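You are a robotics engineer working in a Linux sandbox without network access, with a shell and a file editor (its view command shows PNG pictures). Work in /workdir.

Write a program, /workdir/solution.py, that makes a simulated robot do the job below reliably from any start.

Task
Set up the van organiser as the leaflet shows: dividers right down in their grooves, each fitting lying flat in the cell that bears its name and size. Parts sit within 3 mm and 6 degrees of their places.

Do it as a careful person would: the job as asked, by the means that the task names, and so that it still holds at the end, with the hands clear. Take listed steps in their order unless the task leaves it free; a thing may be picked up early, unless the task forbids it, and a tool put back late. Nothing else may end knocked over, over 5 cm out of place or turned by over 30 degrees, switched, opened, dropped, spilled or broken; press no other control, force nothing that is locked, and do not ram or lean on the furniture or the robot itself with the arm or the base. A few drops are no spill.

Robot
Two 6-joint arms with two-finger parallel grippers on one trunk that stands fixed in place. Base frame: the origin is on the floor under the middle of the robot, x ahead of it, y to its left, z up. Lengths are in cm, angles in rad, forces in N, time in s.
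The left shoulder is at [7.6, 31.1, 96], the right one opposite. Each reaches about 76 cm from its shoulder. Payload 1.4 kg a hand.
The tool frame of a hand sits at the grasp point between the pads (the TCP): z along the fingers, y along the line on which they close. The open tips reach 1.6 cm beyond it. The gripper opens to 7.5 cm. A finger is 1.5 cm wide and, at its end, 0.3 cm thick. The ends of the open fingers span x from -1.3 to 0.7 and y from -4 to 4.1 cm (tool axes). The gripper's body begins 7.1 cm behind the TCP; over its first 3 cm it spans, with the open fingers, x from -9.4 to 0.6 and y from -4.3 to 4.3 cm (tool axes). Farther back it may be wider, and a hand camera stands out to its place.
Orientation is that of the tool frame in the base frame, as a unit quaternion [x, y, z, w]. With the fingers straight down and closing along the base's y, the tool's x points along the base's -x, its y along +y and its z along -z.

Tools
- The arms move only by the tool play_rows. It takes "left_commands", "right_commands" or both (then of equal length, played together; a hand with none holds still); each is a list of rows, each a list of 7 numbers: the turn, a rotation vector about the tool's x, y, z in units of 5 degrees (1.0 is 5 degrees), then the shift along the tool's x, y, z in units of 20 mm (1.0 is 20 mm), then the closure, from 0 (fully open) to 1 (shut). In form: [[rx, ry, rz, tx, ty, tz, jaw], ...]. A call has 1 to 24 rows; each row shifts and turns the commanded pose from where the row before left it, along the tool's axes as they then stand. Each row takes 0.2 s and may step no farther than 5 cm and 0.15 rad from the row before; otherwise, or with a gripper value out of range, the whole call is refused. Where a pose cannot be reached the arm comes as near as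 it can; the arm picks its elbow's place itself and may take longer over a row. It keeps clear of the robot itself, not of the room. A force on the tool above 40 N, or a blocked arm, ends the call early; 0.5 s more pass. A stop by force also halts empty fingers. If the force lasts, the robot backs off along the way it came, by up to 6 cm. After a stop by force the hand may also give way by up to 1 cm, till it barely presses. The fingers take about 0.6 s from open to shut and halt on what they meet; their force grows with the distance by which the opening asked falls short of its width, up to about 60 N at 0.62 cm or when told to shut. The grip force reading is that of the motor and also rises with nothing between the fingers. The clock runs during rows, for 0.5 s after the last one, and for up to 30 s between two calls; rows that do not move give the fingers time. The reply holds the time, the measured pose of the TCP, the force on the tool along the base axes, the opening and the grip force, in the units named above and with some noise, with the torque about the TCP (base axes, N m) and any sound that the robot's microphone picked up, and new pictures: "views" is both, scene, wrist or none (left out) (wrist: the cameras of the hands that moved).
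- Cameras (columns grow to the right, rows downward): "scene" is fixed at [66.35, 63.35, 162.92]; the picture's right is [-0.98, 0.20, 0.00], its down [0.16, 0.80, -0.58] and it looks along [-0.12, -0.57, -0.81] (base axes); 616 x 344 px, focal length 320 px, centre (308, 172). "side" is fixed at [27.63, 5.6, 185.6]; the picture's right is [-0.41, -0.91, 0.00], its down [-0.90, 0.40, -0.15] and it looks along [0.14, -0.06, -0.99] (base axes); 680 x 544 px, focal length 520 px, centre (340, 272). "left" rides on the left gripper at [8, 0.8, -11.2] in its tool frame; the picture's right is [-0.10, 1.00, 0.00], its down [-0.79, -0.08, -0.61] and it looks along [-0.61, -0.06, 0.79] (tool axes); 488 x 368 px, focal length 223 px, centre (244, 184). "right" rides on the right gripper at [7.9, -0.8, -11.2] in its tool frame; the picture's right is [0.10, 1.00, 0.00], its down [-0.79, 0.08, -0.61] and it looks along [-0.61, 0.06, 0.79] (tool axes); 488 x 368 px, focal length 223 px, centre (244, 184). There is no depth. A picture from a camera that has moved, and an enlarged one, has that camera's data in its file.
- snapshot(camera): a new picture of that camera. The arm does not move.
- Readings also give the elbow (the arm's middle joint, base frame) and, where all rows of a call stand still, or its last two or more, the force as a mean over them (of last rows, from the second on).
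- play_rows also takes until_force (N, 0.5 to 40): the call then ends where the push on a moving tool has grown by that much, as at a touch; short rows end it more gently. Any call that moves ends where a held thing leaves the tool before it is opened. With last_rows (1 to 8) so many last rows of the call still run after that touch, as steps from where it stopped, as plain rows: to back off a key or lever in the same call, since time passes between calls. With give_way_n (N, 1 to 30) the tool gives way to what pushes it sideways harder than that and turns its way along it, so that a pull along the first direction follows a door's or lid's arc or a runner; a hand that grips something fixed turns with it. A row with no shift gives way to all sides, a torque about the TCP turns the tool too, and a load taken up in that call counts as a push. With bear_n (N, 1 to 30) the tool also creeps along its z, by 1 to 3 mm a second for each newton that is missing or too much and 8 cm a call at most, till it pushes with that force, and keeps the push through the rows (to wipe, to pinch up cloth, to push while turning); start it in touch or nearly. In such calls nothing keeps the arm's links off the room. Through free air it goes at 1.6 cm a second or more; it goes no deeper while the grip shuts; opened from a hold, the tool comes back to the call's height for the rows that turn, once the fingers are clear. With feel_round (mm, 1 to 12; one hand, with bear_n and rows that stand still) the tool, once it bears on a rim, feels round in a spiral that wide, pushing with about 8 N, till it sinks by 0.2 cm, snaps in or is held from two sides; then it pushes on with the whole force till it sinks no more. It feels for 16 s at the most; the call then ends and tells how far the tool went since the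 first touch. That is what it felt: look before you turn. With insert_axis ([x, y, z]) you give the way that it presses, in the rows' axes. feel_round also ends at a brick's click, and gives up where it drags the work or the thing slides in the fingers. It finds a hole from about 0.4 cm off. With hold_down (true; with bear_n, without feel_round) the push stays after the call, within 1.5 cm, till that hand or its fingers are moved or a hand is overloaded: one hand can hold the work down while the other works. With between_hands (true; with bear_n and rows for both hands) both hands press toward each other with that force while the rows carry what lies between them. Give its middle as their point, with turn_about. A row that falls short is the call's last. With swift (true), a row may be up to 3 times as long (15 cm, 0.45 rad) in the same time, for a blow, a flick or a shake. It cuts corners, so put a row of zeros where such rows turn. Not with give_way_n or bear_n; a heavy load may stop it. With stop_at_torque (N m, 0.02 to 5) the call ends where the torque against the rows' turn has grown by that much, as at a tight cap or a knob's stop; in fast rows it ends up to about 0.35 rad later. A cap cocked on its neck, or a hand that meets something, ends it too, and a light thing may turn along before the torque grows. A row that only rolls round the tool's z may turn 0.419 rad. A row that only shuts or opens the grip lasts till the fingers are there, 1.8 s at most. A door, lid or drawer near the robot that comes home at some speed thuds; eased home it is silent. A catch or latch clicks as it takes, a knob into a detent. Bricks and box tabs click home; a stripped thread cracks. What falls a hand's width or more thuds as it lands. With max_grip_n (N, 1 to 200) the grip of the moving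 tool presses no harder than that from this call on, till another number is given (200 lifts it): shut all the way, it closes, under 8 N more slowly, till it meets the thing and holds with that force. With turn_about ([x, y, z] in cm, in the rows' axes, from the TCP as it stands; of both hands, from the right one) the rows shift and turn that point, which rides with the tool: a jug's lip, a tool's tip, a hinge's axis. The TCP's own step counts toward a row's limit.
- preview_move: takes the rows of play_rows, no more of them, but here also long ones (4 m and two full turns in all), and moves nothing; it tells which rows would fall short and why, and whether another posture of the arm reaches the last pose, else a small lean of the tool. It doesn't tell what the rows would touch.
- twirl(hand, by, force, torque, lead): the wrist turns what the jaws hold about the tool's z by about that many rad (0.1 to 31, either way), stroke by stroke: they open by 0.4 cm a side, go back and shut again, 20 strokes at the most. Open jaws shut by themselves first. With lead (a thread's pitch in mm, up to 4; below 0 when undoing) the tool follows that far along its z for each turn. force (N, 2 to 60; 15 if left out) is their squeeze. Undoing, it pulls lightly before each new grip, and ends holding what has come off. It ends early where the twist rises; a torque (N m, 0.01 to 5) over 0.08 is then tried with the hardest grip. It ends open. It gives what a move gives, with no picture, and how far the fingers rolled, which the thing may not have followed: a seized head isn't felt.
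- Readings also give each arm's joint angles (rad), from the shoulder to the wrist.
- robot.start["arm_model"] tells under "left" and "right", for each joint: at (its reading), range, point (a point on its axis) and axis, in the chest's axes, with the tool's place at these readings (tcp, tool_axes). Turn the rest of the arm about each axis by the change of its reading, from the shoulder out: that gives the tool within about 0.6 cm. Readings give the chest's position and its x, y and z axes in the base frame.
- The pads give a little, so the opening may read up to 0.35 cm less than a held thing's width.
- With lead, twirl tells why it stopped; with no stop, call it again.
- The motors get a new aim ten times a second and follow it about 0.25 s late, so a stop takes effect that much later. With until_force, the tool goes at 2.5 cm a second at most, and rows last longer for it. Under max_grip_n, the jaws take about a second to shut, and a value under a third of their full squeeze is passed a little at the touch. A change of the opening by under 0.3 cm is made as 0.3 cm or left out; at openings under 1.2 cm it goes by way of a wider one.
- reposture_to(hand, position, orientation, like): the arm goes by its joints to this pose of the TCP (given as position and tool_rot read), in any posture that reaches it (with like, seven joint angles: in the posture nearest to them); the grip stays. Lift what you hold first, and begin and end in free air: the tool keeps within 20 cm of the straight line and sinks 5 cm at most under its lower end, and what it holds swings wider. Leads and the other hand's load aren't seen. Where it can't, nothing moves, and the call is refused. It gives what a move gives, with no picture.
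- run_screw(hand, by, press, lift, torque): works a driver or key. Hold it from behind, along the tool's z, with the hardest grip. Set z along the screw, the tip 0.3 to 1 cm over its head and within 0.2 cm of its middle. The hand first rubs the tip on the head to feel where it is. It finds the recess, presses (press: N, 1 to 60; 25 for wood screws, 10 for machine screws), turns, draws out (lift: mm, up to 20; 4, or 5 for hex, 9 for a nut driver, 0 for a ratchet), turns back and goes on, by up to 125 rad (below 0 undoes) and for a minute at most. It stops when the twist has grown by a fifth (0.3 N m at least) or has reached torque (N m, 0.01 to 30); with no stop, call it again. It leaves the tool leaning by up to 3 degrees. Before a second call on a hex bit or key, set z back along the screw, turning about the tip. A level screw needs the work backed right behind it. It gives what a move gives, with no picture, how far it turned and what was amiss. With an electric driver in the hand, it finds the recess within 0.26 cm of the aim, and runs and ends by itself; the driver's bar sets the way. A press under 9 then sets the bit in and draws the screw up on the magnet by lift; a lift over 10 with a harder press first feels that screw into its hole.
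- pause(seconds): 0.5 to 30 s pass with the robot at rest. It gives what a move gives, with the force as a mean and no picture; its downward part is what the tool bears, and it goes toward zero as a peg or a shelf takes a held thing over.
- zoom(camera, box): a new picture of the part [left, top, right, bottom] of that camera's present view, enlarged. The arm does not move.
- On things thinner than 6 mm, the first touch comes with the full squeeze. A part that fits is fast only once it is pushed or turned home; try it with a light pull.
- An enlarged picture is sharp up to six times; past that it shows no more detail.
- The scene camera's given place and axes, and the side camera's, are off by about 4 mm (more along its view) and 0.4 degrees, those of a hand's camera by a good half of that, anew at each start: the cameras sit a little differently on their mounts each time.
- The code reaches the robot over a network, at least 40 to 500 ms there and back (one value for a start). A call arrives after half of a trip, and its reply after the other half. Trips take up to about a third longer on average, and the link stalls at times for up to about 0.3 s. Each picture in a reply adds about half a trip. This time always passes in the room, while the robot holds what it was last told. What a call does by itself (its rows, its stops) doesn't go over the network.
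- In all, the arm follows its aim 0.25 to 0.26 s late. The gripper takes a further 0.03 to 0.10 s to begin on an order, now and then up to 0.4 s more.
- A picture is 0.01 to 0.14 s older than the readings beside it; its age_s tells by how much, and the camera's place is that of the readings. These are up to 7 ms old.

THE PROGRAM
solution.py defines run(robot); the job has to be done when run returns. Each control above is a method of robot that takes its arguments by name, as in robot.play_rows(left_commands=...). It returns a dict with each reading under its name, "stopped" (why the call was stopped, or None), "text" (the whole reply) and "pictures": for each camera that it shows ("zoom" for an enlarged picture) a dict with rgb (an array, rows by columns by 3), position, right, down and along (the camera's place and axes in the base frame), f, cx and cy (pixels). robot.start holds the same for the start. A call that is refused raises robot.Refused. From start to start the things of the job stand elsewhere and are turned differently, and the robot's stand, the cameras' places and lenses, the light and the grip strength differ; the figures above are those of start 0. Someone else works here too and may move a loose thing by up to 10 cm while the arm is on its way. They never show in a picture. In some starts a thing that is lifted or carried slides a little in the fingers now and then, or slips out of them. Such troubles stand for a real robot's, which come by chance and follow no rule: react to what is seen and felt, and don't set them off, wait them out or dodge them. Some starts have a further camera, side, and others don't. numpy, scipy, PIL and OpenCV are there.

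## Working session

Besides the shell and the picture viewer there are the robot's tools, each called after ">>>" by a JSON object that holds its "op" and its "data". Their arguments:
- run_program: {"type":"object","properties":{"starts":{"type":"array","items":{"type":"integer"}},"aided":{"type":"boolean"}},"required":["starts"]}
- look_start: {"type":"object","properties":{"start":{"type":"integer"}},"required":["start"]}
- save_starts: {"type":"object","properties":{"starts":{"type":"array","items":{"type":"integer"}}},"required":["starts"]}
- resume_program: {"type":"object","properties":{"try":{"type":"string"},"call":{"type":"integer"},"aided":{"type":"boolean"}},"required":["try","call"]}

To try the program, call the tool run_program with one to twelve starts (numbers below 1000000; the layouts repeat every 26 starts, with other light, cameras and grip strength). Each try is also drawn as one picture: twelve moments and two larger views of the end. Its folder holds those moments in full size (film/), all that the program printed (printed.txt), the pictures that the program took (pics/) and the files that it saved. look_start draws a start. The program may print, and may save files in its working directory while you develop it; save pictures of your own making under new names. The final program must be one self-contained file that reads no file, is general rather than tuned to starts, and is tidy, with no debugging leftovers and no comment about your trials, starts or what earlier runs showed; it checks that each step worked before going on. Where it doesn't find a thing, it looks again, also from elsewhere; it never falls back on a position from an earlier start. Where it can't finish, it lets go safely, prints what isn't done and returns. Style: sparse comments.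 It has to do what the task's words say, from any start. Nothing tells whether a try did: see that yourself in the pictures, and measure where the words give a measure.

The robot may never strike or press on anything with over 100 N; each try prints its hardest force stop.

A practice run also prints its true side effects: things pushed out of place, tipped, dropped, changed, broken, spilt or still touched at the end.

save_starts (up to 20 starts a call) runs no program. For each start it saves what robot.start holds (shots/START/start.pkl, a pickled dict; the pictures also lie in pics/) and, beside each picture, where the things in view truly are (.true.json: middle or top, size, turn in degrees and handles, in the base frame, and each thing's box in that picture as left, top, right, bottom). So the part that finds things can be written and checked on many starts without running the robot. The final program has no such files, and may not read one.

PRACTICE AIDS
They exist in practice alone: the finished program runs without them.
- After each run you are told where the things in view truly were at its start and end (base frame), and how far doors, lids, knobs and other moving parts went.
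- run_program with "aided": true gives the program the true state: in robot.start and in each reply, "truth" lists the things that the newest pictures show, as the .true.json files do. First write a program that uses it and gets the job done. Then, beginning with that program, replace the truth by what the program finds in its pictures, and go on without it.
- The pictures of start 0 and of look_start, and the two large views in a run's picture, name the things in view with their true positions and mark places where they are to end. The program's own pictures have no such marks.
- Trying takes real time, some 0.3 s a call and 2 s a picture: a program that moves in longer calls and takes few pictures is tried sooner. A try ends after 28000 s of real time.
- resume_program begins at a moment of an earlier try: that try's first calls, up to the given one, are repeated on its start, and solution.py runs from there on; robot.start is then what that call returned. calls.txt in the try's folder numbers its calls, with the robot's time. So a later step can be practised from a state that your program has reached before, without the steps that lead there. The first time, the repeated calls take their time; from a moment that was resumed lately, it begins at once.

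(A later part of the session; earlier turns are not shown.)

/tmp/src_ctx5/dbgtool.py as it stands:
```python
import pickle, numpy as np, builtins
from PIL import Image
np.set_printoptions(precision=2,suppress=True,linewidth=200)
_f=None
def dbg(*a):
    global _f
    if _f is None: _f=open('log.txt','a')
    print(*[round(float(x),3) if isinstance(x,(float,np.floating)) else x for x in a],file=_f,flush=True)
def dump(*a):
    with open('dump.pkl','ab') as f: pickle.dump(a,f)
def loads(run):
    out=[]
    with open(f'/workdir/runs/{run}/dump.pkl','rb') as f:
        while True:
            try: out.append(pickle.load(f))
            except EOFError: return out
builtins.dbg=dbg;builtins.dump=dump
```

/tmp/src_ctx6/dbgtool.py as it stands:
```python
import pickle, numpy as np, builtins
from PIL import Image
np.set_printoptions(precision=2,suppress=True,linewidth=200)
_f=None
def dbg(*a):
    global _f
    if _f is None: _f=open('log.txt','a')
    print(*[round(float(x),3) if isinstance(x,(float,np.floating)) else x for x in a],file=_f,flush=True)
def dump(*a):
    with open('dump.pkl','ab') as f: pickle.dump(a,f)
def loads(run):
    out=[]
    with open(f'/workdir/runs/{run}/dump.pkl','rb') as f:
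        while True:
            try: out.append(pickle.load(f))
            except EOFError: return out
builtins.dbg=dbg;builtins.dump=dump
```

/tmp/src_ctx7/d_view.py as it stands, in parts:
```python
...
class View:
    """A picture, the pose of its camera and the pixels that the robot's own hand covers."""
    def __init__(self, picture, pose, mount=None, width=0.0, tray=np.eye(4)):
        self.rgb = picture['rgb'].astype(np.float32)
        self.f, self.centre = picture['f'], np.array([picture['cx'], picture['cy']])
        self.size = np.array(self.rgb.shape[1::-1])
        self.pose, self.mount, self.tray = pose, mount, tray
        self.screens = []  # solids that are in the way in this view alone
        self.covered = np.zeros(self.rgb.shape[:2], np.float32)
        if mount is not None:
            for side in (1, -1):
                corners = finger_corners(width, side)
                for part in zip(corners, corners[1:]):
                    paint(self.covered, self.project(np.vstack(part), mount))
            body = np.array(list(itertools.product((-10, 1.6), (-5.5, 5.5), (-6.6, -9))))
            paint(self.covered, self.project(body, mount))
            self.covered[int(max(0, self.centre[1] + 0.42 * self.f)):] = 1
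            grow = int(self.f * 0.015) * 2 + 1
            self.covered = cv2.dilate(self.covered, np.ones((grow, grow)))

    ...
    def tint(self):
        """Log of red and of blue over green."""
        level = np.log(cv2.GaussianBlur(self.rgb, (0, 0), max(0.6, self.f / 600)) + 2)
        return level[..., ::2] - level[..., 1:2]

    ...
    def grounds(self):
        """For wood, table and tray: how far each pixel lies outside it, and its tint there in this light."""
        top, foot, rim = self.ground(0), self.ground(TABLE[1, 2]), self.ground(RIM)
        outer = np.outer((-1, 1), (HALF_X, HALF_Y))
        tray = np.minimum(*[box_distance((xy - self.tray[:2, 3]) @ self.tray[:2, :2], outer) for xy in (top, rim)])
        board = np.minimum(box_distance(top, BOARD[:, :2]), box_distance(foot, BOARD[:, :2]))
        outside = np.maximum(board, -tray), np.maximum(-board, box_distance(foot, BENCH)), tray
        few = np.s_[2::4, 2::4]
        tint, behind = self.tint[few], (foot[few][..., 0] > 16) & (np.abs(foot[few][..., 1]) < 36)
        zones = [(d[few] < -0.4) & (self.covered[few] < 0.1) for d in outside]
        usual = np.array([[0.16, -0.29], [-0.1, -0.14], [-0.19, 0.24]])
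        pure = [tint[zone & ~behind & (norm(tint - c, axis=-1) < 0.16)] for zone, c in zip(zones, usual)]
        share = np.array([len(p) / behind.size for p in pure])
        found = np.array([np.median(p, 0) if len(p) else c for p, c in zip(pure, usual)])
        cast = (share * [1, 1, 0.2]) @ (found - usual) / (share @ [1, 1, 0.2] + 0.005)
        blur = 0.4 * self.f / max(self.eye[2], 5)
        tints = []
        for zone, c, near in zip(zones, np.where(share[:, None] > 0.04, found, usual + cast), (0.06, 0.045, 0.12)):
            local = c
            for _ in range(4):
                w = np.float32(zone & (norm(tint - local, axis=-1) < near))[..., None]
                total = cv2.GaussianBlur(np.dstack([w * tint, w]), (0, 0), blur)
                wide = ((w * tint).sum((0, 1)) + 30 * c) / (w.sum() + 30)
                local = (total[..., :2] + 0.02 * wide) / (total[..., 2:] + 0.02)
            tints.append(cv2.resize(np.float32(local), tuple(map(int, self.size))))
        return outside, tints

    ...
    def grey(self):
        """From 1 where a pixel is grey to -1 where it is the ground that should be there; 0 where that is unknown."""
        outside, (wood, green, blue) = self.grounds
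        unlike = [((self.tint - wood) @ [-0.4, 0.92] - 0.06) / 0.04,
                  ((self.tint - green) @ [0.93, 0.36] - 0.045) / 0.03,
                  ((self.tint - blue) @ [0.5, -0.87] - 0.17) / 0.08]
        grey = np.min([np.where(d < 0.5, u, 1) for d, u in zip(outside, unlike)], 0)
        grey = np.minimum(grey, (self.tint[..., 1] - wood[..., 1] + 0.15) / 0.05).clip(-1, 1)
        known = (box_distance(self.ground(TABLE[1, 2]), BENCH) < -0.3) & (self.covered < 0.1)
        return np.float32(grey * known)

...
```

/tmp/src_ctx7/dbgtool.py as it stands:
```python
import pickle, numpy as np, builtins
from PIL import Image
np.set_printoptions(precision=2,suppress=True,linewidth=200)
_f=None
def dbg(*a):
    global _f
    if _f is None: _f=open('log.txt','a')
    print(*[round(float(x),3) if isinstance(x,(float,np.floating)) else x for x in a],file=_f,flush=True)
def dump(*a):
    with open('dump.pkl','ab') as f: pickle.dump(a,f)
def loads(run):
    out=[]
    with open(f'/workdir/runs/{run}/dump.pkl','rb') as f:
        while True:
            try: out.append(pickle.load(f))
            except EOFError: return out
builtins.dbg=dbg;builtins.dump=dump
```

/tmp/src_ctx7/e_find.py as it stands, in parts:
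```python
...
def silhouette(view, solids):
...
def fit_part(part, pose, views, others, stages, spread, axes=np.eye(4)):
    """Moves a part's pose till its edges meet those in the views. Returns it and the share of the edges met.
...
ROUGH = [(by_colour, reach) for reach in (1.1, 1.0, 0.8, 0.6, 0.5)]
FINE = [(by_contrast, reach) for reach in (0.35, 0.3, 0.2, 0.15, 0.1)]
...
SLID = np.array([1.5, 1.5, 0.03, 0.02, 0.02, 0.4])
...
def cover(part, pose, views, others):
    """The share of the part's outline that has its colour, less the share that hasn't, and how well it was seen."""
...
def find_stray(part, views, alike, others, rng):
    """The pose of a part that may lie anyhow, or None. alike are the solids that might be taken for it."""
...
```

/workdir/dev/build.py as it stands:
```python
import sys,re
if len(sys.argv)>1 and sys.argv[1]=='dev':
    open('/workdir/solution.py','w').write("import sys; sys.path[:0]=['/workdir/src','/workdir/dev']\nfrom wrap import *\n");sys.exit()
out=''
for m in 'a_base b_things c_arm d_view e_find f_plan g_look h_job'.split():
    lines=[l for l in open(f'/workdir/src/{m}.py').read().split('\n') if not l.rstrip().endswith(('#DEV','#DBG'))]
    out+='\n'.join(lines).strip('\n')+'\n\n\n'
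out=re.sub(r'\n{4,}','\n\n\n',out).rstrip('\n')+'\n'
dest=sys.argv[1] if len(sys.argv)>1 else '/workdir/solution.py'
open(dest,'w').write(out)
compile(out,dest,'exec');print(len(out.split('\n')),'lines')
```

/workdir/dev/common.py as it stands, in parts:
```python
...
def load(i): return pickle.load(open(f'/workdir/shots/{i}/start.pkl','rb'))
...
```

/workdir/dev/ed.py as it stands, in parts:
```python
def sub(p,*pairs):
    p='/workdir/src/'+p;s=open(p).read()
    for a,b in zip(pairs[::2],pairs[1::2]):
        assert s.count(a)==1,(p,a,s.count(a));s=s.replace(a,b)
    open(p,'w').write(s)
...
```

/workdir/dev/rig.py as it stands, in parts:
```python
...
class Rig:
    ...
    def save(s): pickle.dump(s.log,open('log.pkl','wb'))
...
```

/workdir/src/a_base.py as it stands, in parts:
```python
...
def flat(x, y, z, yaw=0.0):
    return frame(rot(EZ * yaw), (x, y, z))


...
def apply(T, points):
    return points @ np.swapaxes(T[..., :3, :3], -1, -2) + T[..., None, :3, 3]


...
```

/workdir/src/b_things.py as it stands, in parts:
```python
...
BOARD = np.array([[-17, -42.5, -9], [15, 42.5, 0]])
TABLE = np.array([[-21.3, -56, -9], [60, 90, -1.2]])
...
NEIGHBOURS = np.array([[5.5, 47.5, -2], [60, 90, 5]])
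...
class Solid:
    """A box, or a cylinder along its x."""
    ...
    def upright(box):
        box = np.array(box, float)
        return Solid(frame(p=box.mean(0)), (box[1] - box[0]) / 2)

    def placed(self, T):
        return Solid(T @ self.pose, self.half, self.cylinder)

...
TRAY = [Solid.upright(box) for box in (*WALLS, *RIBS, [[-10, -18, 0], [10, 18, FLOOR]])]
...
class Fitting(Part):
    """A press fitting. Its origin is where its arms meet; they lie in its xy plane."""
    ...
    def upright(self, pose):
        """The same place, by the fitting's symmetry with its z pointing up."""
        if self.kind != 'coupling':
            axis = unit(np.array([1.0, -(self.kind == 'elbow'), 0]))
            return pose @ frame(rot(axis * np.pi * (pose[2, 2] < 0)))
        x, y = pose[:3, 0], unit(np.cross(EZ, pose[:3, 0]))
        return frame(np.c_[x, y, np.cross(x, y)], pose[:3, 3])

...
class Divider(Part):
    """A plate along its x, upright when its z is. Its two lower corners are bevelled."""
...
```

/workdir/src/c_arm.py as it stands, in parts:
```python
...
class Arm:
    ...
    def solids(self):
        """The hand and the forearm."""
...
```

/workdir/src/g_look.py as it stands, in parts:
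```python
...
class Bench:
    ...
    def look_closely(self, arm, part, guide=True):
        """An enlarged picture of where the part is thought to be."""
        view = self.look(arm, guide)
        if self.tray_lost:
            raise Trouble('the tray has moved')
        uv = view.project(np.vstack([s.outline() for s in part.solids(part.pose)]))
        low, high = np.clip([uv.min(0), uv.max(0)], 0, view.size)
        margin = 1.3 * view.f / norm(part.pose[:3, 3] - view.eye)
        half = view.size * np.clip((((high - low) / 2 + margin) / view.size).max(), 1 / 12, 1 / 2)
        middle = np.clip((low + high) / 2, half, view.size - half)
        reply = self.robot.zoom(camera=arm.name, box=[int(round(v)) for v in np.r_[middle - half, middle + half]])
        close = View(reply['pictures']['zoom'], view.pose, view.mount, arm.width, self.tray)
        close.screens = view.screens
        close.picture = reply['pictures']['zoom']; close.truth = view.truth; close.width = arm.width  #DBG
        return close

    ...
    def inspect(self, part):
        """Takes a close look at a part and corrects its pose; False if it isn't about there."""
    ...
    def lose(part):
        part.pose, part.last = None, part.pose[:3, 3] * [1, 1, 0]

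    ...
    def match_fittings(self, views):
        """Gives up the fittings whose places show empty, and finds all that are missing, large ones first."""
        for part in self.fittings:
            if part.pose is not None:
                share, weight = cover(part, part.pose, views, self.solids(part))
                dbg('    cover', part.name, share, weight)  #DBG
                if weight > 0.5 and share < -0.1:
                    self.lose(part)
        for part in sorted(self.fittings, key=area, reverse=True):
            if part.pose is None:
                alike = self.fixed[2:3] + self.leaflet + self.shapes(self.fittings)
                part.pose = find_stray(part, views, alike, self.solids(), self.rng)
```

```bash
cd /workdir && cat > dev/v1.py <<'E'
import sys,glob,os
sys.path[:0]=['/workdir/src','/workdir/dev']
from dbgtool import *
from h_job import *
import pickle
def stream(run):
    with open(f'/workdir/runs/{run}/dump.pkl','rb') as f:
        while True:
            try: yield pickle.load(f)
            except EOFError: return
out=[]
for run in sorted(os.path.basename(p) for pat in sys.argv[1:] for p in glob.glob('/workdir/runs/'+pat)):
    last=None;rows={'left':[],'right':[]}
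    for d in stream(run):
        if d[0]=='look': last=d
        if d[0]=='note' and d[7]=='inspect' and 'div' not in d[8] and d[11]>0.7 and abs(d[10][0,3])<9 and abs(d[10][1,3])<18 and last is not None:
            _,pic,pose,mount,width,truth,n,tag,name,p0,P,share,others=d
            if len(rows[last[1]])>=5: continue
            v=View(last[5],pose,mount,width);k,s=name.split();f=Fitting(k,int(s))
            m=cv2.erode(silhouette(v,f.solids(P)),np.ones((3,3)))>0
            outside,(wood,green,blue)=v.grounds
            a=[0.5,-0.87];u=(v.tint-blue)@a
            ring=(cv2.dilate(m.astype(np.uint8),np.ones((41,41)))>0)&~(cv2.dilate(m.astype(np.uint8),np.ones((9,9)))>0)&(outside[2]<0)&(v.covered<.1)&(v.yellow<0)
            rows[last[1]].append([*np.percentile(u[m],[15,50]),*np.percentile(u[ring],[50,85]),((wood-blue)@a)[m].mean(),v.grey[m].mean(),v.grey[ring].mean()])
    for side,r in rows.items():
        if r: print(run,side,len(r),np.mean(r,0).round(2),np.min(r,0)[5].round(2),flush=True)
E
python3 dev/v1.py '029_*' '027_*'
```

```text
027_start29 left 5 [ 0.13  0.19 -0.01  0.12  0.48  0.19 -0.86] -0.64
027_start29 right 5 [ 0.13  0.19  0.02  0.16  0.47  0.13 -0.82] -0.19
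027_start33 left 5 [ 0.17  0.22  0.01  0.22  0.49  0.41 -0.81] -0.32
027_start33 right 5 [ 0.23  0.27  0.08  0.17  0.56  0.6  -0.52] -0.03
027_start38 left 1 [ 0.22  0.28  0.01  0.5   0.57  0.83 -0.72] 0.83
027_start38 right 5 [ 0.16  0.21  0.05  0.17  0.5   0.22 -0.64] -0.33
027_start40 left 5 [ 0.25  0.3   0.11  0.24  0.6   0.75 -0.32] -0.0
027_start40 right 5 [ 0.22  0.3   0.15  0.28  0.6   0.65 -0.2 ] -0.05
027_start41 left 5 [ 0.14  0.21  0.02  0.15  0.54  0.32 -0.79] -0.06
027_start41 right 5 [ 0.12  0.18 -0.    0.11  0.47  0.07 -0.88] -0.27
027_start42 right 5 [ 0.15  0.2   0.02  0.22  0.5   0.18 -0.8 ] -0.51
027_start43 left 2 [ 0.13  0.24  0.01  0.15  0.5   0.44 -0.81] 0.33
027_start43 right 5 [ 0.2   0.24  0.05  0.18  0.53  0.47 -0.61] -0.03
027_start44 left 4 [ 0.14  0.27  0.02  0.17  0.55  0.53 -0.69] 0.39
027_start44 right 5 [ 0.22  0.28  0.11  0.23  0.58  0.53 -0.34] -0.14
027_start45 left 5 [ 0.12  0.18 -0.    0.12  0.47  0.09 -0.85] -0.83
027_start45 right 5 [ 0.1   0.15 -0.    0.2   0.42 -0.15 -0.89] -0.47
027_start46 right 5 [ 0.24  0.29  0.12  0.25  0.6   0.71 -0.34] 0.05
027_start50 left 4 [ 0.13  0.19 -0.02  0.12  0.5   0.2  -0.84] -0.19
027_start50 right 5 [ 0.26  0.31  0.14  0.37  0.58  0.7  -0.26] 0.35
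027_start65 left 5 [ 0.16  0.21  0.07  0.16  0.52  0.37 -0.62] -0.06
027_start65 right 5 [ 0.18  0.24  0.09  0.2   0.53  0.41 -0.46] -0.08
029_start111 left 5 [ 0.11  0.17  0.    0.15  0.48  0.04 -0.84] -0.63
029_start111 right 5 [ 0.16  0.22  0.03  0.22  0.49  0.38 -0.69] -0.25
029_start125 left 5 [ 0.21  0.26  0.09  0.25  0.53  0.66 -0.48] 0.29
029_start125 right 5 [ 0.2   0.26  0.08  0.15  0.53  0.42 -0.55] 0.02
029_start132 left 5 [ 0.13  0.19  0.02  0.19  0.48  0.13 -0.77] -0.23
029_start132 right 5 [ 0.17  0.22  0.1   0.28  0.5   0.22 -0.46] -0.71
029_start133 left 5 [ 0.13  0.2  -0.    0.25  0.47  0.19 -0.81] -0.71
029_start133 right 5 [ 0.11  0.17 -0.    0.1   0.45  0.02 -0.89] -0.49
029_start134 left 5 [ 0.13  0.2  -0.    0.11  0.5   0.27 -0.87] -0.3
029_start134 right 5 [ 0.15  0.19  0.02  0.16  0.47  0.23 -0.79] -0.41
029_start135 left 5 [ 0.1   0.19 -0.01  0.11  0.49  0.1  -0.89] -0.4
029_start135 right 5 [ 0.19  0.24  0.07  0.39  0.5   0.5  -0.62] 0.28
029_start136 left 5 [ 0.24  0.3   0.14  0.32  0.59  0.8  -0.2 ] 0.4
029_start136 right 2 [ 0.1   0.15 -0.01  0.1   0.45 -0.13 -0.87] -0.56
029_start139 left 5 [ 0.13  0.19 -0.    0.1   0.48  0.19 -0.86] -0.23
029_start139 right 5 [ 0.17  0.22  0.06  0.31  0.49  0.41 -0.65] -0.3
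029_start142 left 1 [ 0.14  0.19  0.08  0.24  0.51  0.24 -0.64] 0.24
029_start142 right 5 [ 0.21  0.26  0.11  0.21  0.56  0.45 -0.33] -0.35
029_start143 left 5 [ 0.18  0.23  0.01  0.14  0.53  0.53 -0.81] 0.1
029_start143 right 5 [ 0.2   0.25  0.03  0.13  0.52  0.6  -0.75] 0.36
029_start146 right 5 [ 0.23  0.3   0.11  0.25  0.59  0.78 -0.33] 0.29
029_start152 left 5 [ 0.16  0.22  0.03  0.18  0.53  0.46 -0.73] 0.23
029_start152 right 5 [ 0.21  0.26  0.09  0.21  0.55  0.58 -0.42] 0.03
```

```bash
cd /workdir && cat > dev/v2.py <<'E'
import sys,glob,os
sys.path[:0]=['/workdir/src','/workdir/dev']
from dbgtool import *
from h_job import *
import pickle
def stream(run):
    with open(f'/workdir/runs/{run}/dump.pkl','rb') as f:
        while True:
            try: yield pickle.load(f)
            except EOFError: return
rng=np.random.default_rng(0);out=[]
for run in sorted(os.path.basename(p) for pat in ('027_*','029_*') for p in glob.glob('/workdir/runs/'+pat)):
    if run[-3:] in ('135','146'): continue
    last=None;c=[];far=[]
    for d in stream(run):
        if d[0]=='look': last=d
        if d[0]=='note' and d[7]=='inspect' and d[11]>0.7 and last is not None and 'div' not in d[8]:
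            _,pic,pose,mount,width,truth,n,tag,name,p0,P,share,others=d
            parts=others+[(name,P)]
            k=sum(p is not None and 'div' not in nm and abs(p[0,3])<9 and abs(p[1,3])<18 for nm,p in parts)
            if k>=2 and abs(P[0,3])<9 and abs(P[1,3])<18: c.append((run,last[5],pose,mount,width,parts))
        if d[0]=='search':
            for v in d[1][-5:]:
                if abs(v[1][1,3])<25 and len(far)<4: far.append((run,v[0],v[1],v[2],v[3],d[4]))
    out+=[c[i] for i in rng.permutation(len(c))[:9]]+far
print(len(out));pickle.dump(out,open('/tmp/traypix.pkl','wb'))
E
python3 dev/v2.py; cat > dev/v3.py <<'E'
import sys
sys.path[:0]=['/workdir/src','/workdir/dev']
from dbgtool import *
from h_job import *
import pickle
MODELS={}
def model(nm):
    if nm not in MODELS: MODELS[nm]=Divider(np.eye(4)) if 'div' in nm else Fitting(nm.split()[0],int(nm.split()[1]))
    return MODELS[nm]
def labelled(item):
    run,pic,pose,mount,width,parts=item
    v=View(pic,pose,mount,width);walls=[s for s in TRAY if s.bounds[1,2]>1]
    div=[s for nm,p in parts if p is not None and 'div' in nm for s in model(nm).solids(p)]
    fit=[(nm,p) for nm,p in parts if p is not None and 'div' not in nm]
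    allf=silhouette(v,[s for nm,p in fit for s in model(nm).solids(p)])
    zone=(v.grounds[0][2]<-0.4)&(v.covered<.1)
    masks=[]
    for nm,p in fit:
        if abs(p[0,3])<9 and abs(p[1,3])<18:
            way=v.eye-p[:3,3]
            front=[s for s in walls+div if dot(np.clip(p[:3,3],*s.bounds)[:2]-p[:2,3],way[:2])>0]
            m=(cv2.erode(silhouette(v,model(nm).solids(p)),np.ones((3,3)))>0)&(cv2.dilate(silhouette(v,front),np.ones((3,3)))==0)&zone
            if m.sum()>150: masks.append(m)
    neg=zone&(cv2.dilate(allf,np.ones((7,7)))==0)
    return v,zone,masks,neg
def items(): return pickle.load(open('/tmp/traypix.pkl','rb'))
if __name__=='__main__':
    rng=np.random.default_rng(0);X=[]
    for k,item in enumerate(items()):
        v,zone,masks,neg=labelled(item)
        if not masks or zone.sum()<2000: continue
        outside,(wood,green,blue)=v.grounds
        L=np.log(cv2.GaussianBlur(v.rgb,(0,0),0.6).mean(-1)+2)
        z=zone&(v.yellow<0)
        thin=np.ones((int(0.4*v.f/v.eye[2])+1,)*2)
        label=(L-cv2.morphologyEx(L,cv2.MORPH_OPEN,thin))>0.15
        F=np.dstack([v.tint-blue,v.tint-np.median(v.tint[z],0),v.tint-wood,L-np.median(L[z]),L-np.percentile(L[z],75),v.yellow])
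        for y,m in [(1,m) for m in masks]+[(0,neg&~label)]*len(masks):
            f=F[m];X.append(np.c_[f[rng.integers(len(f),size=150)],np.full(150,y),np.full(150,k)])
    np.save('/tmp/trayfeat.npy',np.vstack(X))
E
python3 dev/v3.py; python3 - <<'E'
import numpy as np
np.set_printoptions(precision=2,suppress=True)
X=np.load('/tmp/trayfeat.npy');X=X[X[:,8]<0];y=X[:,9];print(X.shape)
print('pos',np.percentile(X[y==1,:8],[10,50,90],axis=0),'neg',np.percentile(X[y==0,:8],[10,50,90],axis=0),sep='\n')
u=X[:,:2]@[.5,-.87];print('now',((u>0.17)[y==1]).mean(),((u>0.17)[y==0]).mean())
for cols in ([0,1],[2,3],[4,5],[0,1,6],[2,3,6],[2,3,7],[4,5,6],[0,1,2,3,6],[0,1,4,5,6],[2,3,4,5,6],[0,1,2,3,4,5,6,7]):
    A=np.c_[X[:,cols],np.ones(len(y))];w=np.zeros(A.shape[1])
    for _ in range(12):
        p=1/(1+np.exp(-A@w));w+=np.linalg.solve((A.T*(p*(1-p)))@A+1e-3*np.eye(len(w)),A.T@(y-p))
    print(cols,w,'tp %.3f fp %.3f'%((p>.5)[y==1].mean(),(p>.5)[y==0].mean()))
E
```

```text
221
(241293, 11)
pos
[[ 0.07 -0.33  0.07 -0.29 -0.18  0.17 -0.14 -0.46]
 [ 0.15 -0.22  0.12 -0.2  -0.13  0.25  0.56  0.23]
 [ 0.25 -0.11  0.21 -0.11 -0.08  0.33  1.1   0.77]]
neg
[[-0.41 -0.13 -0.46 -0.11 -0.72  0.34 -0.88 -1.21]
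 [-0.02  0.02 -0.07  0.06 -0.33  0.52 -0.18 -0.5 ]
 [ 0.13  0.25  0.1   0.29 -0.17  0.74  0.27 -0.03]]
now 0.8305290355106028 0.10116751934933753
[0, 1] [14.45  0.43 -0.82] tp 0.914 fp 0.153
[2, 3] [14.85  0.29 -0.52] tp 0.956 fp 0.198
[4, 5] [19.22  2.64  3.19] tp 0.959 fp 0.219
[0, 1, 6] [16.5   4.13  2.69 -1.17] tp 0.878 fp 0.144
[2, 3, 6] [15.74  3.55  2.46 -0.84] tp 0.886 fp 0.194
[2, 3, 7] [15.46  3.34  2.41 -0.05] tp 0.887 fp 0.195
[4, 5, 6] [18.71  5.    2.41  1.71] tp 0.892 fp 0.199
[0, 1, 2, 3, 6] [16.26  8.81  2.66 -3.68  2.53 -1.13] tp 0.887 fp 0.162
[0, 1, 4, 5, 6] [15.33  9.28  5.62 -3.15  2.48  1.73] tp 0.891 fp 0.173
[2, 3, 4, 5, 6] [ 4.63  1.84 14.31  3.26  2.41  1.34] tp 0.892 fp 0.198
[0, 1, 2, 3, 4, 5, 6, 7] [19.17 13.3  -6.77 -6.54  8.52 -0.68  2.24  0.23  1.42] tp 0.892 fp 0.173
```

```bash
cd /workdir && cat > dev/v4.py <<'E'
from v3 import *
a=np.array([0.5,-0.87]);res=collections.defaultdict(lambda:([],[],[]))
for k,item in enumerate(items()):
    v,zone,masks,neg=labelled(item)
    if not masks or zone.sum()<2000: continue
    outside,(wood,green,blue)=v.grounds
    L=np.log(cv2.GaussianBlur(v.rgb,(0,0),0.6).mean(-1)+2);dL=(L-np.median(L[zone])).clip(-0.7,0.7)
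    u,w=(v.tint-blue)@a,(v.tint-wood)@a
    notyellow=(v.tint[...,1]-wood[...,1]+0.15)/0.05
    R={'now':(u-.17)/.08,'u.13':(u-.13)/.06,'w.39':(w+.39)/.06,'w.37':(w+.37)/.06,'mix.13':((u+w)/2+.13)/.06,'mix.12':((u+w)/2+.12)/.06,
       'u+L':(u+.08*dL-.16)/.06,'w+L':(w+.08*dL+.36)/.06,'mix+L':((u+w)/2+.08*dL+.10)/.06,'mix+L2':((u+w)/2+.12*dL+.09)/.06,'mix+L3':((u+w)/2+.05*dL+.11)/.06}
    s=v.f/v.eye[2];thin=np.ones((int(0.4*s)+1,)*2);box=(int(1.6*s),)*2
    for name,g in R.items():
        g=cv2.morphologyEx(np.float32(np.minimum(g,notyellow).clip(-1,1)),cv2.MORPH_OPEN,thin)
        res[name][0].extend(g[m].mean() for m in masks)
        res[name][1].append(cv2.blur(np.where(neg,g,-1).astype(np.float32),box).max());res[name][2].append((g[neg]>0).mean())
for name,(p,n,f) in res.items(): print('%7s'%name,'fit',np.percentile(p,[1,5,15,50]),'blob',np.percentile(n,[50,85,95,99]),'fp %.3f'%np.mean(f))
E
cd dev && python3 v4.py
```

```text
    now fit [-0.73 -0.4   0.15  0.72] blob [-0.04  0.73  1.    1.  ] fp 0.041
   u.13 fit [-0.5  -0.02  0.54  0.86] blob [0.21 0.95 1.   1.  ] fp 0.055
   w.39 fit [0.38 0.51 0.63 0.82] blob [0.14 0.52 0.67 0.96] fp 0.033
   w.37 fit [0.2  0.35 0.5  0.75] blob [-0.07  0.32  0.59  0.92] fp 0.022
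 mix.13 fit [0.11 0.44 0.63 0.85] blob [0.11 0.77 1.   1.  ] fp 0.043
 mix.12 fit [-0.01  0.36  0.58  0.83] blob [0.03 0.72 1.   1.  ] fp 0.039
    u+L fit [-0.45  0.08  0.51  0.82] blob [0.18 0.86 1.   1.  ] fp 0.047
    w+L fit [0.25 0.47 0.59 0.78] blob [0.1  0.48 0.68 0.92] fp 0.026
  mix+L fit [0.15 0.39 0.6  0.8 ] blob [0.13 0.69 1.   1.  ] fp 0.037
 mix+L2 fit [0.07 0.38 0.59 0.78] blob [0.16 0.7  1.   1.  ] fp 0.036
 mix+L3 fit [0.15 0.41 0.61 0.82] blob [0.11 0.7  1.   1.  ] fp 0.038
```

```bash
cd /workdir && sed -e 's/c.append((run,last\[5\],pose,mount,width,parts))/c.append((run,pic,pose,mount,width,parts,last[5]))/' -e 's/+far$//' -e 's#traypix#trayzoom#' -e "s/d\[7\]=='inspect' and d\[11\]>0.7/d[7] in ('inspect','home') and d[11]>0.65/" dev/v2.py > dev/v5.py && python3 dev/v5.py && cat > dev/v6.py <<'E'
from v3 import *
a=np.array([0.5,-0.87]);res=collections.defaultdict(lambda:([],[]))
for k,item in enumerate(pickle.load(open('/tmp/trayzoom.pkl','rb'))):
    v,zone,masks,neg=labelled(item[:6]);W=View(item[6],*item[2:5])
    if not masks or neg.sum()<2000: continue
    outside,(wood,green,blue)=v.grounds
    pw=W.grounds[1][0][W.grounds[0][2]<0].mean(0)
    m=max(masks,key=np.sum);near=neg&(cv2.dilate(m.astype(np.uint8),np.ones((61,61)))>0)
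    if near.sum()<300: continue
    u,w,p=(v.tint-blue)@a,(v.tint-wood)@a,(v.tint-pw)@a
    R={'now':((u-.17)/.08,wood),'u.12':((u-.12)/.06,wood),'own':((w+.385)/.06,wood),'parent':((p+.385)/.06,pw),'parent37':((p+.37)/.06,pw)}
    for name,(g,wd) in R.items():
        g=np.minimum(g,(v.tint[...,1]-wd[...,1]+0.15)/0.05).clip(-1,1)
        res[name][0].append(g[m].mean());res[name][1].append(g[near].mean())
for name,(p,n) in res.items(): print('%9s'%name,len(p),'fit',np.percentile(p,[1,5,15,50]),'near',np.percentile(n,[50,85,95,99]),'gap',np.percentile(np.subtract(p,n),[1,5,15,50]))
E
cd dev && python3 v6.py; grep -n "grounds\|\.grey\|View(" /workdir/src/*.py | cut -c1-150
```

```text
198
      now 198 fit [-0.6  -0.44 -0.1   0.39] near [-0.88 -0.81 -0.69 -0.54] gap [0.35 0.51 0.79 1.28]
     u.12 198 fit [-0.26 -0.08  0.36  0.7 ] near [-0.84 -0.73 -0.51 -0.28] gap [0.63 0.81 1.14 1.52]
      own 198 fit [-0.63 -0.5   0.01  0.54] near [-0.89 -0.73 -0.51 -0.17] gap [0.31 0.46 0.89 1.31]
   parent 198 fit [0.33 0.4  0.55 0.72] near [-0.79 -0.57 -0.35 -0.29] gap [0.9  1.1  1.24 1.48]
 parent37 198 fit [0.22 0.3  0.48 0.67] near [-0.83 -0.68 -0.49 -0.43] gap [1.03 1.15 1.25 1.45]
/workdir/src/b_things.py:230:        return view.grey
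/workdir/src/d_view.py:68:    def grounds(self):
/workdir/src/d_view.py:98:        outside, (wood, green, blue) = self.grounds
/workdir/src/e_find.py:42:    image = from_above(views, [v.grey for v in views], TABLE[1, 2])
/workdir/src/e_find.py:217:    images = [cv2.morphologyEx(v.grey, cv2.MORPH_OPEN, k) * (1 - silhouette(v, standing)) for v, k in zip(views, thin)]
/workdir/src/g_look.py:12:        tray = rough_tray([View(p, camera_pose(p)) for name, p in pictures.items() if name in ('scene', 'side')], WORK_AREA)
/workdir/src/g_look.py:77:        fit = best_tray_fit(View(picture, guess, arm.model.mount, arm.width), solids, self.rng, self.tray_lost or not sure)
/workdir/src/g_look.py:108:        view = View(picture, pose, arm.model.mount, arm.width, self.tray)
/workdir/src/g_look.py:138:        close = View(reply['pictures']['zoom'], view.pose, view.mount, arm.width, self.tray)
```

```bash
cd /workdir && cp src/d_view.py /tmp/d_view_old.py && python3 - <<'E'
import sys; sys.path.insert(0,'dev')
from ed import *
sub('d_view.py',
"""        self.screens = []  # solids that are in the way in this view alone
""",
"""        self.screens = []  # solids that are in the way in this view alone
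        self.whole = None  # the view of which this is an enlarged part
""",
'''"""For wood, table and tray: how far each pixel lies outside it, and its tint there in this light."""''',
'''"""How far each pixel lies outside the wood, the table and the tray, and the first two's tints in this light."""''',
"(0.06, 0.045, 0.12)):", "(0.06, 0.045)):",
"""        outside, (wood, green, blue) = self.grounds
""",
"""        outside, (wood, green) = self.grounds
        any_wood = (self.whole or self).grounds[1][0].mean((0, 1))  # a steadier yardstick than the tray's sheeny blue
""",
"((self.tint - blue) @ [0.5, -0.87] - 0.17) / 0.08]", "((self.tint - any_wood) @ [0.5, -0.87] + 0.38) / 0.06]",
"""        grey = np.minimum(grey, (self.tint[..., 1] - wood[..., 1] + 0.15) / 0.05).clip(-1, 1)
""",
"""        yellower = np.where(outside[0] < 0.5, wood[..., 1], any_wood[1]) - self.tint[..., 1]
        grey = np.minimum(grey, (0.15 - yellower) / 0.05).clip(-1, 1)
""")
sub('g_look.py',
"        close.screens = view.screens\n", "        close.screens, close.whole = view.screens, view\n",
"""                if weight > 0.5 and share < -0.1:
                    self.lose(part)
""",
"""                if weight > 0.5 and share < -0.1:
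                    self.inspect(part)
""",
'''"""Gives up the fittings whose places show empty, and finds all that are missing, large ones first."""''',
'''"""Checks the fittings whose places seem empty, and finds all that are missing, large ones first."""''')
E
cat > dev/v7.py <<'E'
from v3 import *
import glob,os,importlib.util,builtins
builtins.dbg=lambda *a:None
spec=importlib.util.spec_from_file_location('old','/tmp/d_view_old.py');old=importlib.util.module_from_spec(spec);spec.loader.exec_module(old)
def stream(run):
    with open(f'/workdir/runs/{run}/dump.pkl','rb') as f:
        while True:
            try: yield pickle.load(f)
            except EOFError: return
rng=np.random.default_rng(1);R=[]
fixed=[Solid.upright(b) for b in (BOARD,TABLE)]+list(TRAY)
for run in sorted(os.path.basename(p) for p in glob.glob('/workdir/runs/029_*')):
    if run[-3:] in ('135','146'): continue
    for d in stream(run):
        if d[0]=='look': last=d
        if d[0]=='note' and d[7] in ('inspect','home') and 'div' not in d[8] and d[11]>0.65 and rng.random()<0.3:
            _,pic,pose,mount,width,truth,n,tag,name,p0,P,share,others=d
            f=model(name);sol=fixed+[s for nm,p in others if p is not None for s in model(nm).solids(p)]
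            start=flat(*P[:3,3])@flat(*rng.normal(0,0.6,2),0,rng.normal(0,0.15))@flat(*-P[:3,3])@P
            row=[abs(P[0,3])<9 and abs(P[1,3])<18]
            for V in (old.View,View):
                v=V(pic,pose,mount,width);v.whole=V(last[5],pose,mount,width)
                Q,s=fit_part(f,start,[v],sol,ROUGH+FINE,SLID)
                row+=[norm(Q[:3,3]-P[:3,3]),s]
            R.append(row)
R=np.array(R)
for k in (1,0):
    r=R[R[:,0]==k];print('tray' if k else 'board',len(r),'old ok %.3f share %.3f  new ok %.3f share %.3f'%((r[:,1]<0.15).mean(),r[:,2].mean(),(r[:,3]<0.15).mean(),r[:,4].mean()))
E
cd dev && time python3 v7.py; cat > v8.py <<'E'
from v3 import *
import glob,os,importlib.util,builtins
LOG=[]
builtins.dbg=lambda *a:LOG.append(a)
spec=importlib.util.spec_from_file_location('old','/tmp/d_view_old.py');old=importlib.util.module_from_spec(spec);spec.loader.exec_module(old)
def stream(run):
    with open(f'/workdir/runs/{run}/dump.pkl','rb') as f:
        while True:
            try: yield pickle.load(f)
            except EOFError: return
rng=np.random.default_rng(1);fixed=[Solid.upright(b) for b in (BOARD,TABLE,NEIGHBOURS)]
for run in sorted(os.path.basename(p) for pat in ('027_*','029_*') for p in glob.glob('/workdir/runs/'+pat)):
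    for k,d in enumerate(x for x in stream(run) if x[0]=='search'):
        if k>1: break
        _,vs,truth,name,parts,tray,leaflet=d
        for nm,P in [(nm,p) for nm,p in parts if p is not None and 'div' not in nm and abs(p[0,3])<9 and abs(p[1,3])<18][k::2][:2]:
            fs=[s for n2,p in parts if p is not None and n2!=nm and 'div' not in n2 for s in model(n2).solids(p)]
            ds=[s for n2,p in parts if p is not None and 'div' in n2 for s in model(n2).solids(p)]
            row=[]
            for V in (old.View,View):
                views=[V(*v) for v in vs];LOG.clear()
                w=cover(model(nm),P,views,ds+list(TRAY))
                if w[1]<0.5: break
                Q=find_stray(model(nm),views,fixed[2:]+leaflet+fs,fixed+leaflet+fs+ds+[t.placed(tray) for t in TRAY],rng)
                here=[l[3] for l in LOG if norm(l[4][:2]-apply(P,model(nm).middle[None])[0,:2])<2]
                row+=['cover %.2f score %.2f'%(w[0],max(here+[-1])),'none' if Q is None else 'off %s'%(Q[:3,3]-P[:3,3]).round(1)]
            if row: print(run[4:],nm,*row,sep=' | ',flush=True)
E
timeout 500 python3 v8.py
```

```text
tray 62 old ok 0.806 share 0.769  new ok 0.839 share 0.784
board 113 old ok 0.850 share 0.758  new ok 0.850 share 0.758
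start38 | elbow 22 | cover 0.09 score 0.39 | off [ -6.9 -19.9  -1. ] | cover 0.78 score 0.65 | off [ 0.3  0.2 -0.4]
start38 | coupling 22 | cover 0.41 score 0.28 | off [  6.6 -19.1   0.8] | cover 0.54 score 0.36 | off [  6.6 -18.9   0.8]
start133 | elbow 22 | cover 0.50 score 0.59 | off [ 0.4  0.1 -0. ] | cover 0.58 score 0.58 | off [ 0.4  0.1 -0. ]
real	1m46.839s
user	1m38.033s
sys	0m8.516s
```

```bash
cd /workdir && python3 dev/build.py dev && cat solution.py
```

```text
import sys; sys.path[:0]=['/workdir/src','/workdir/dev']
from wrap import *
```

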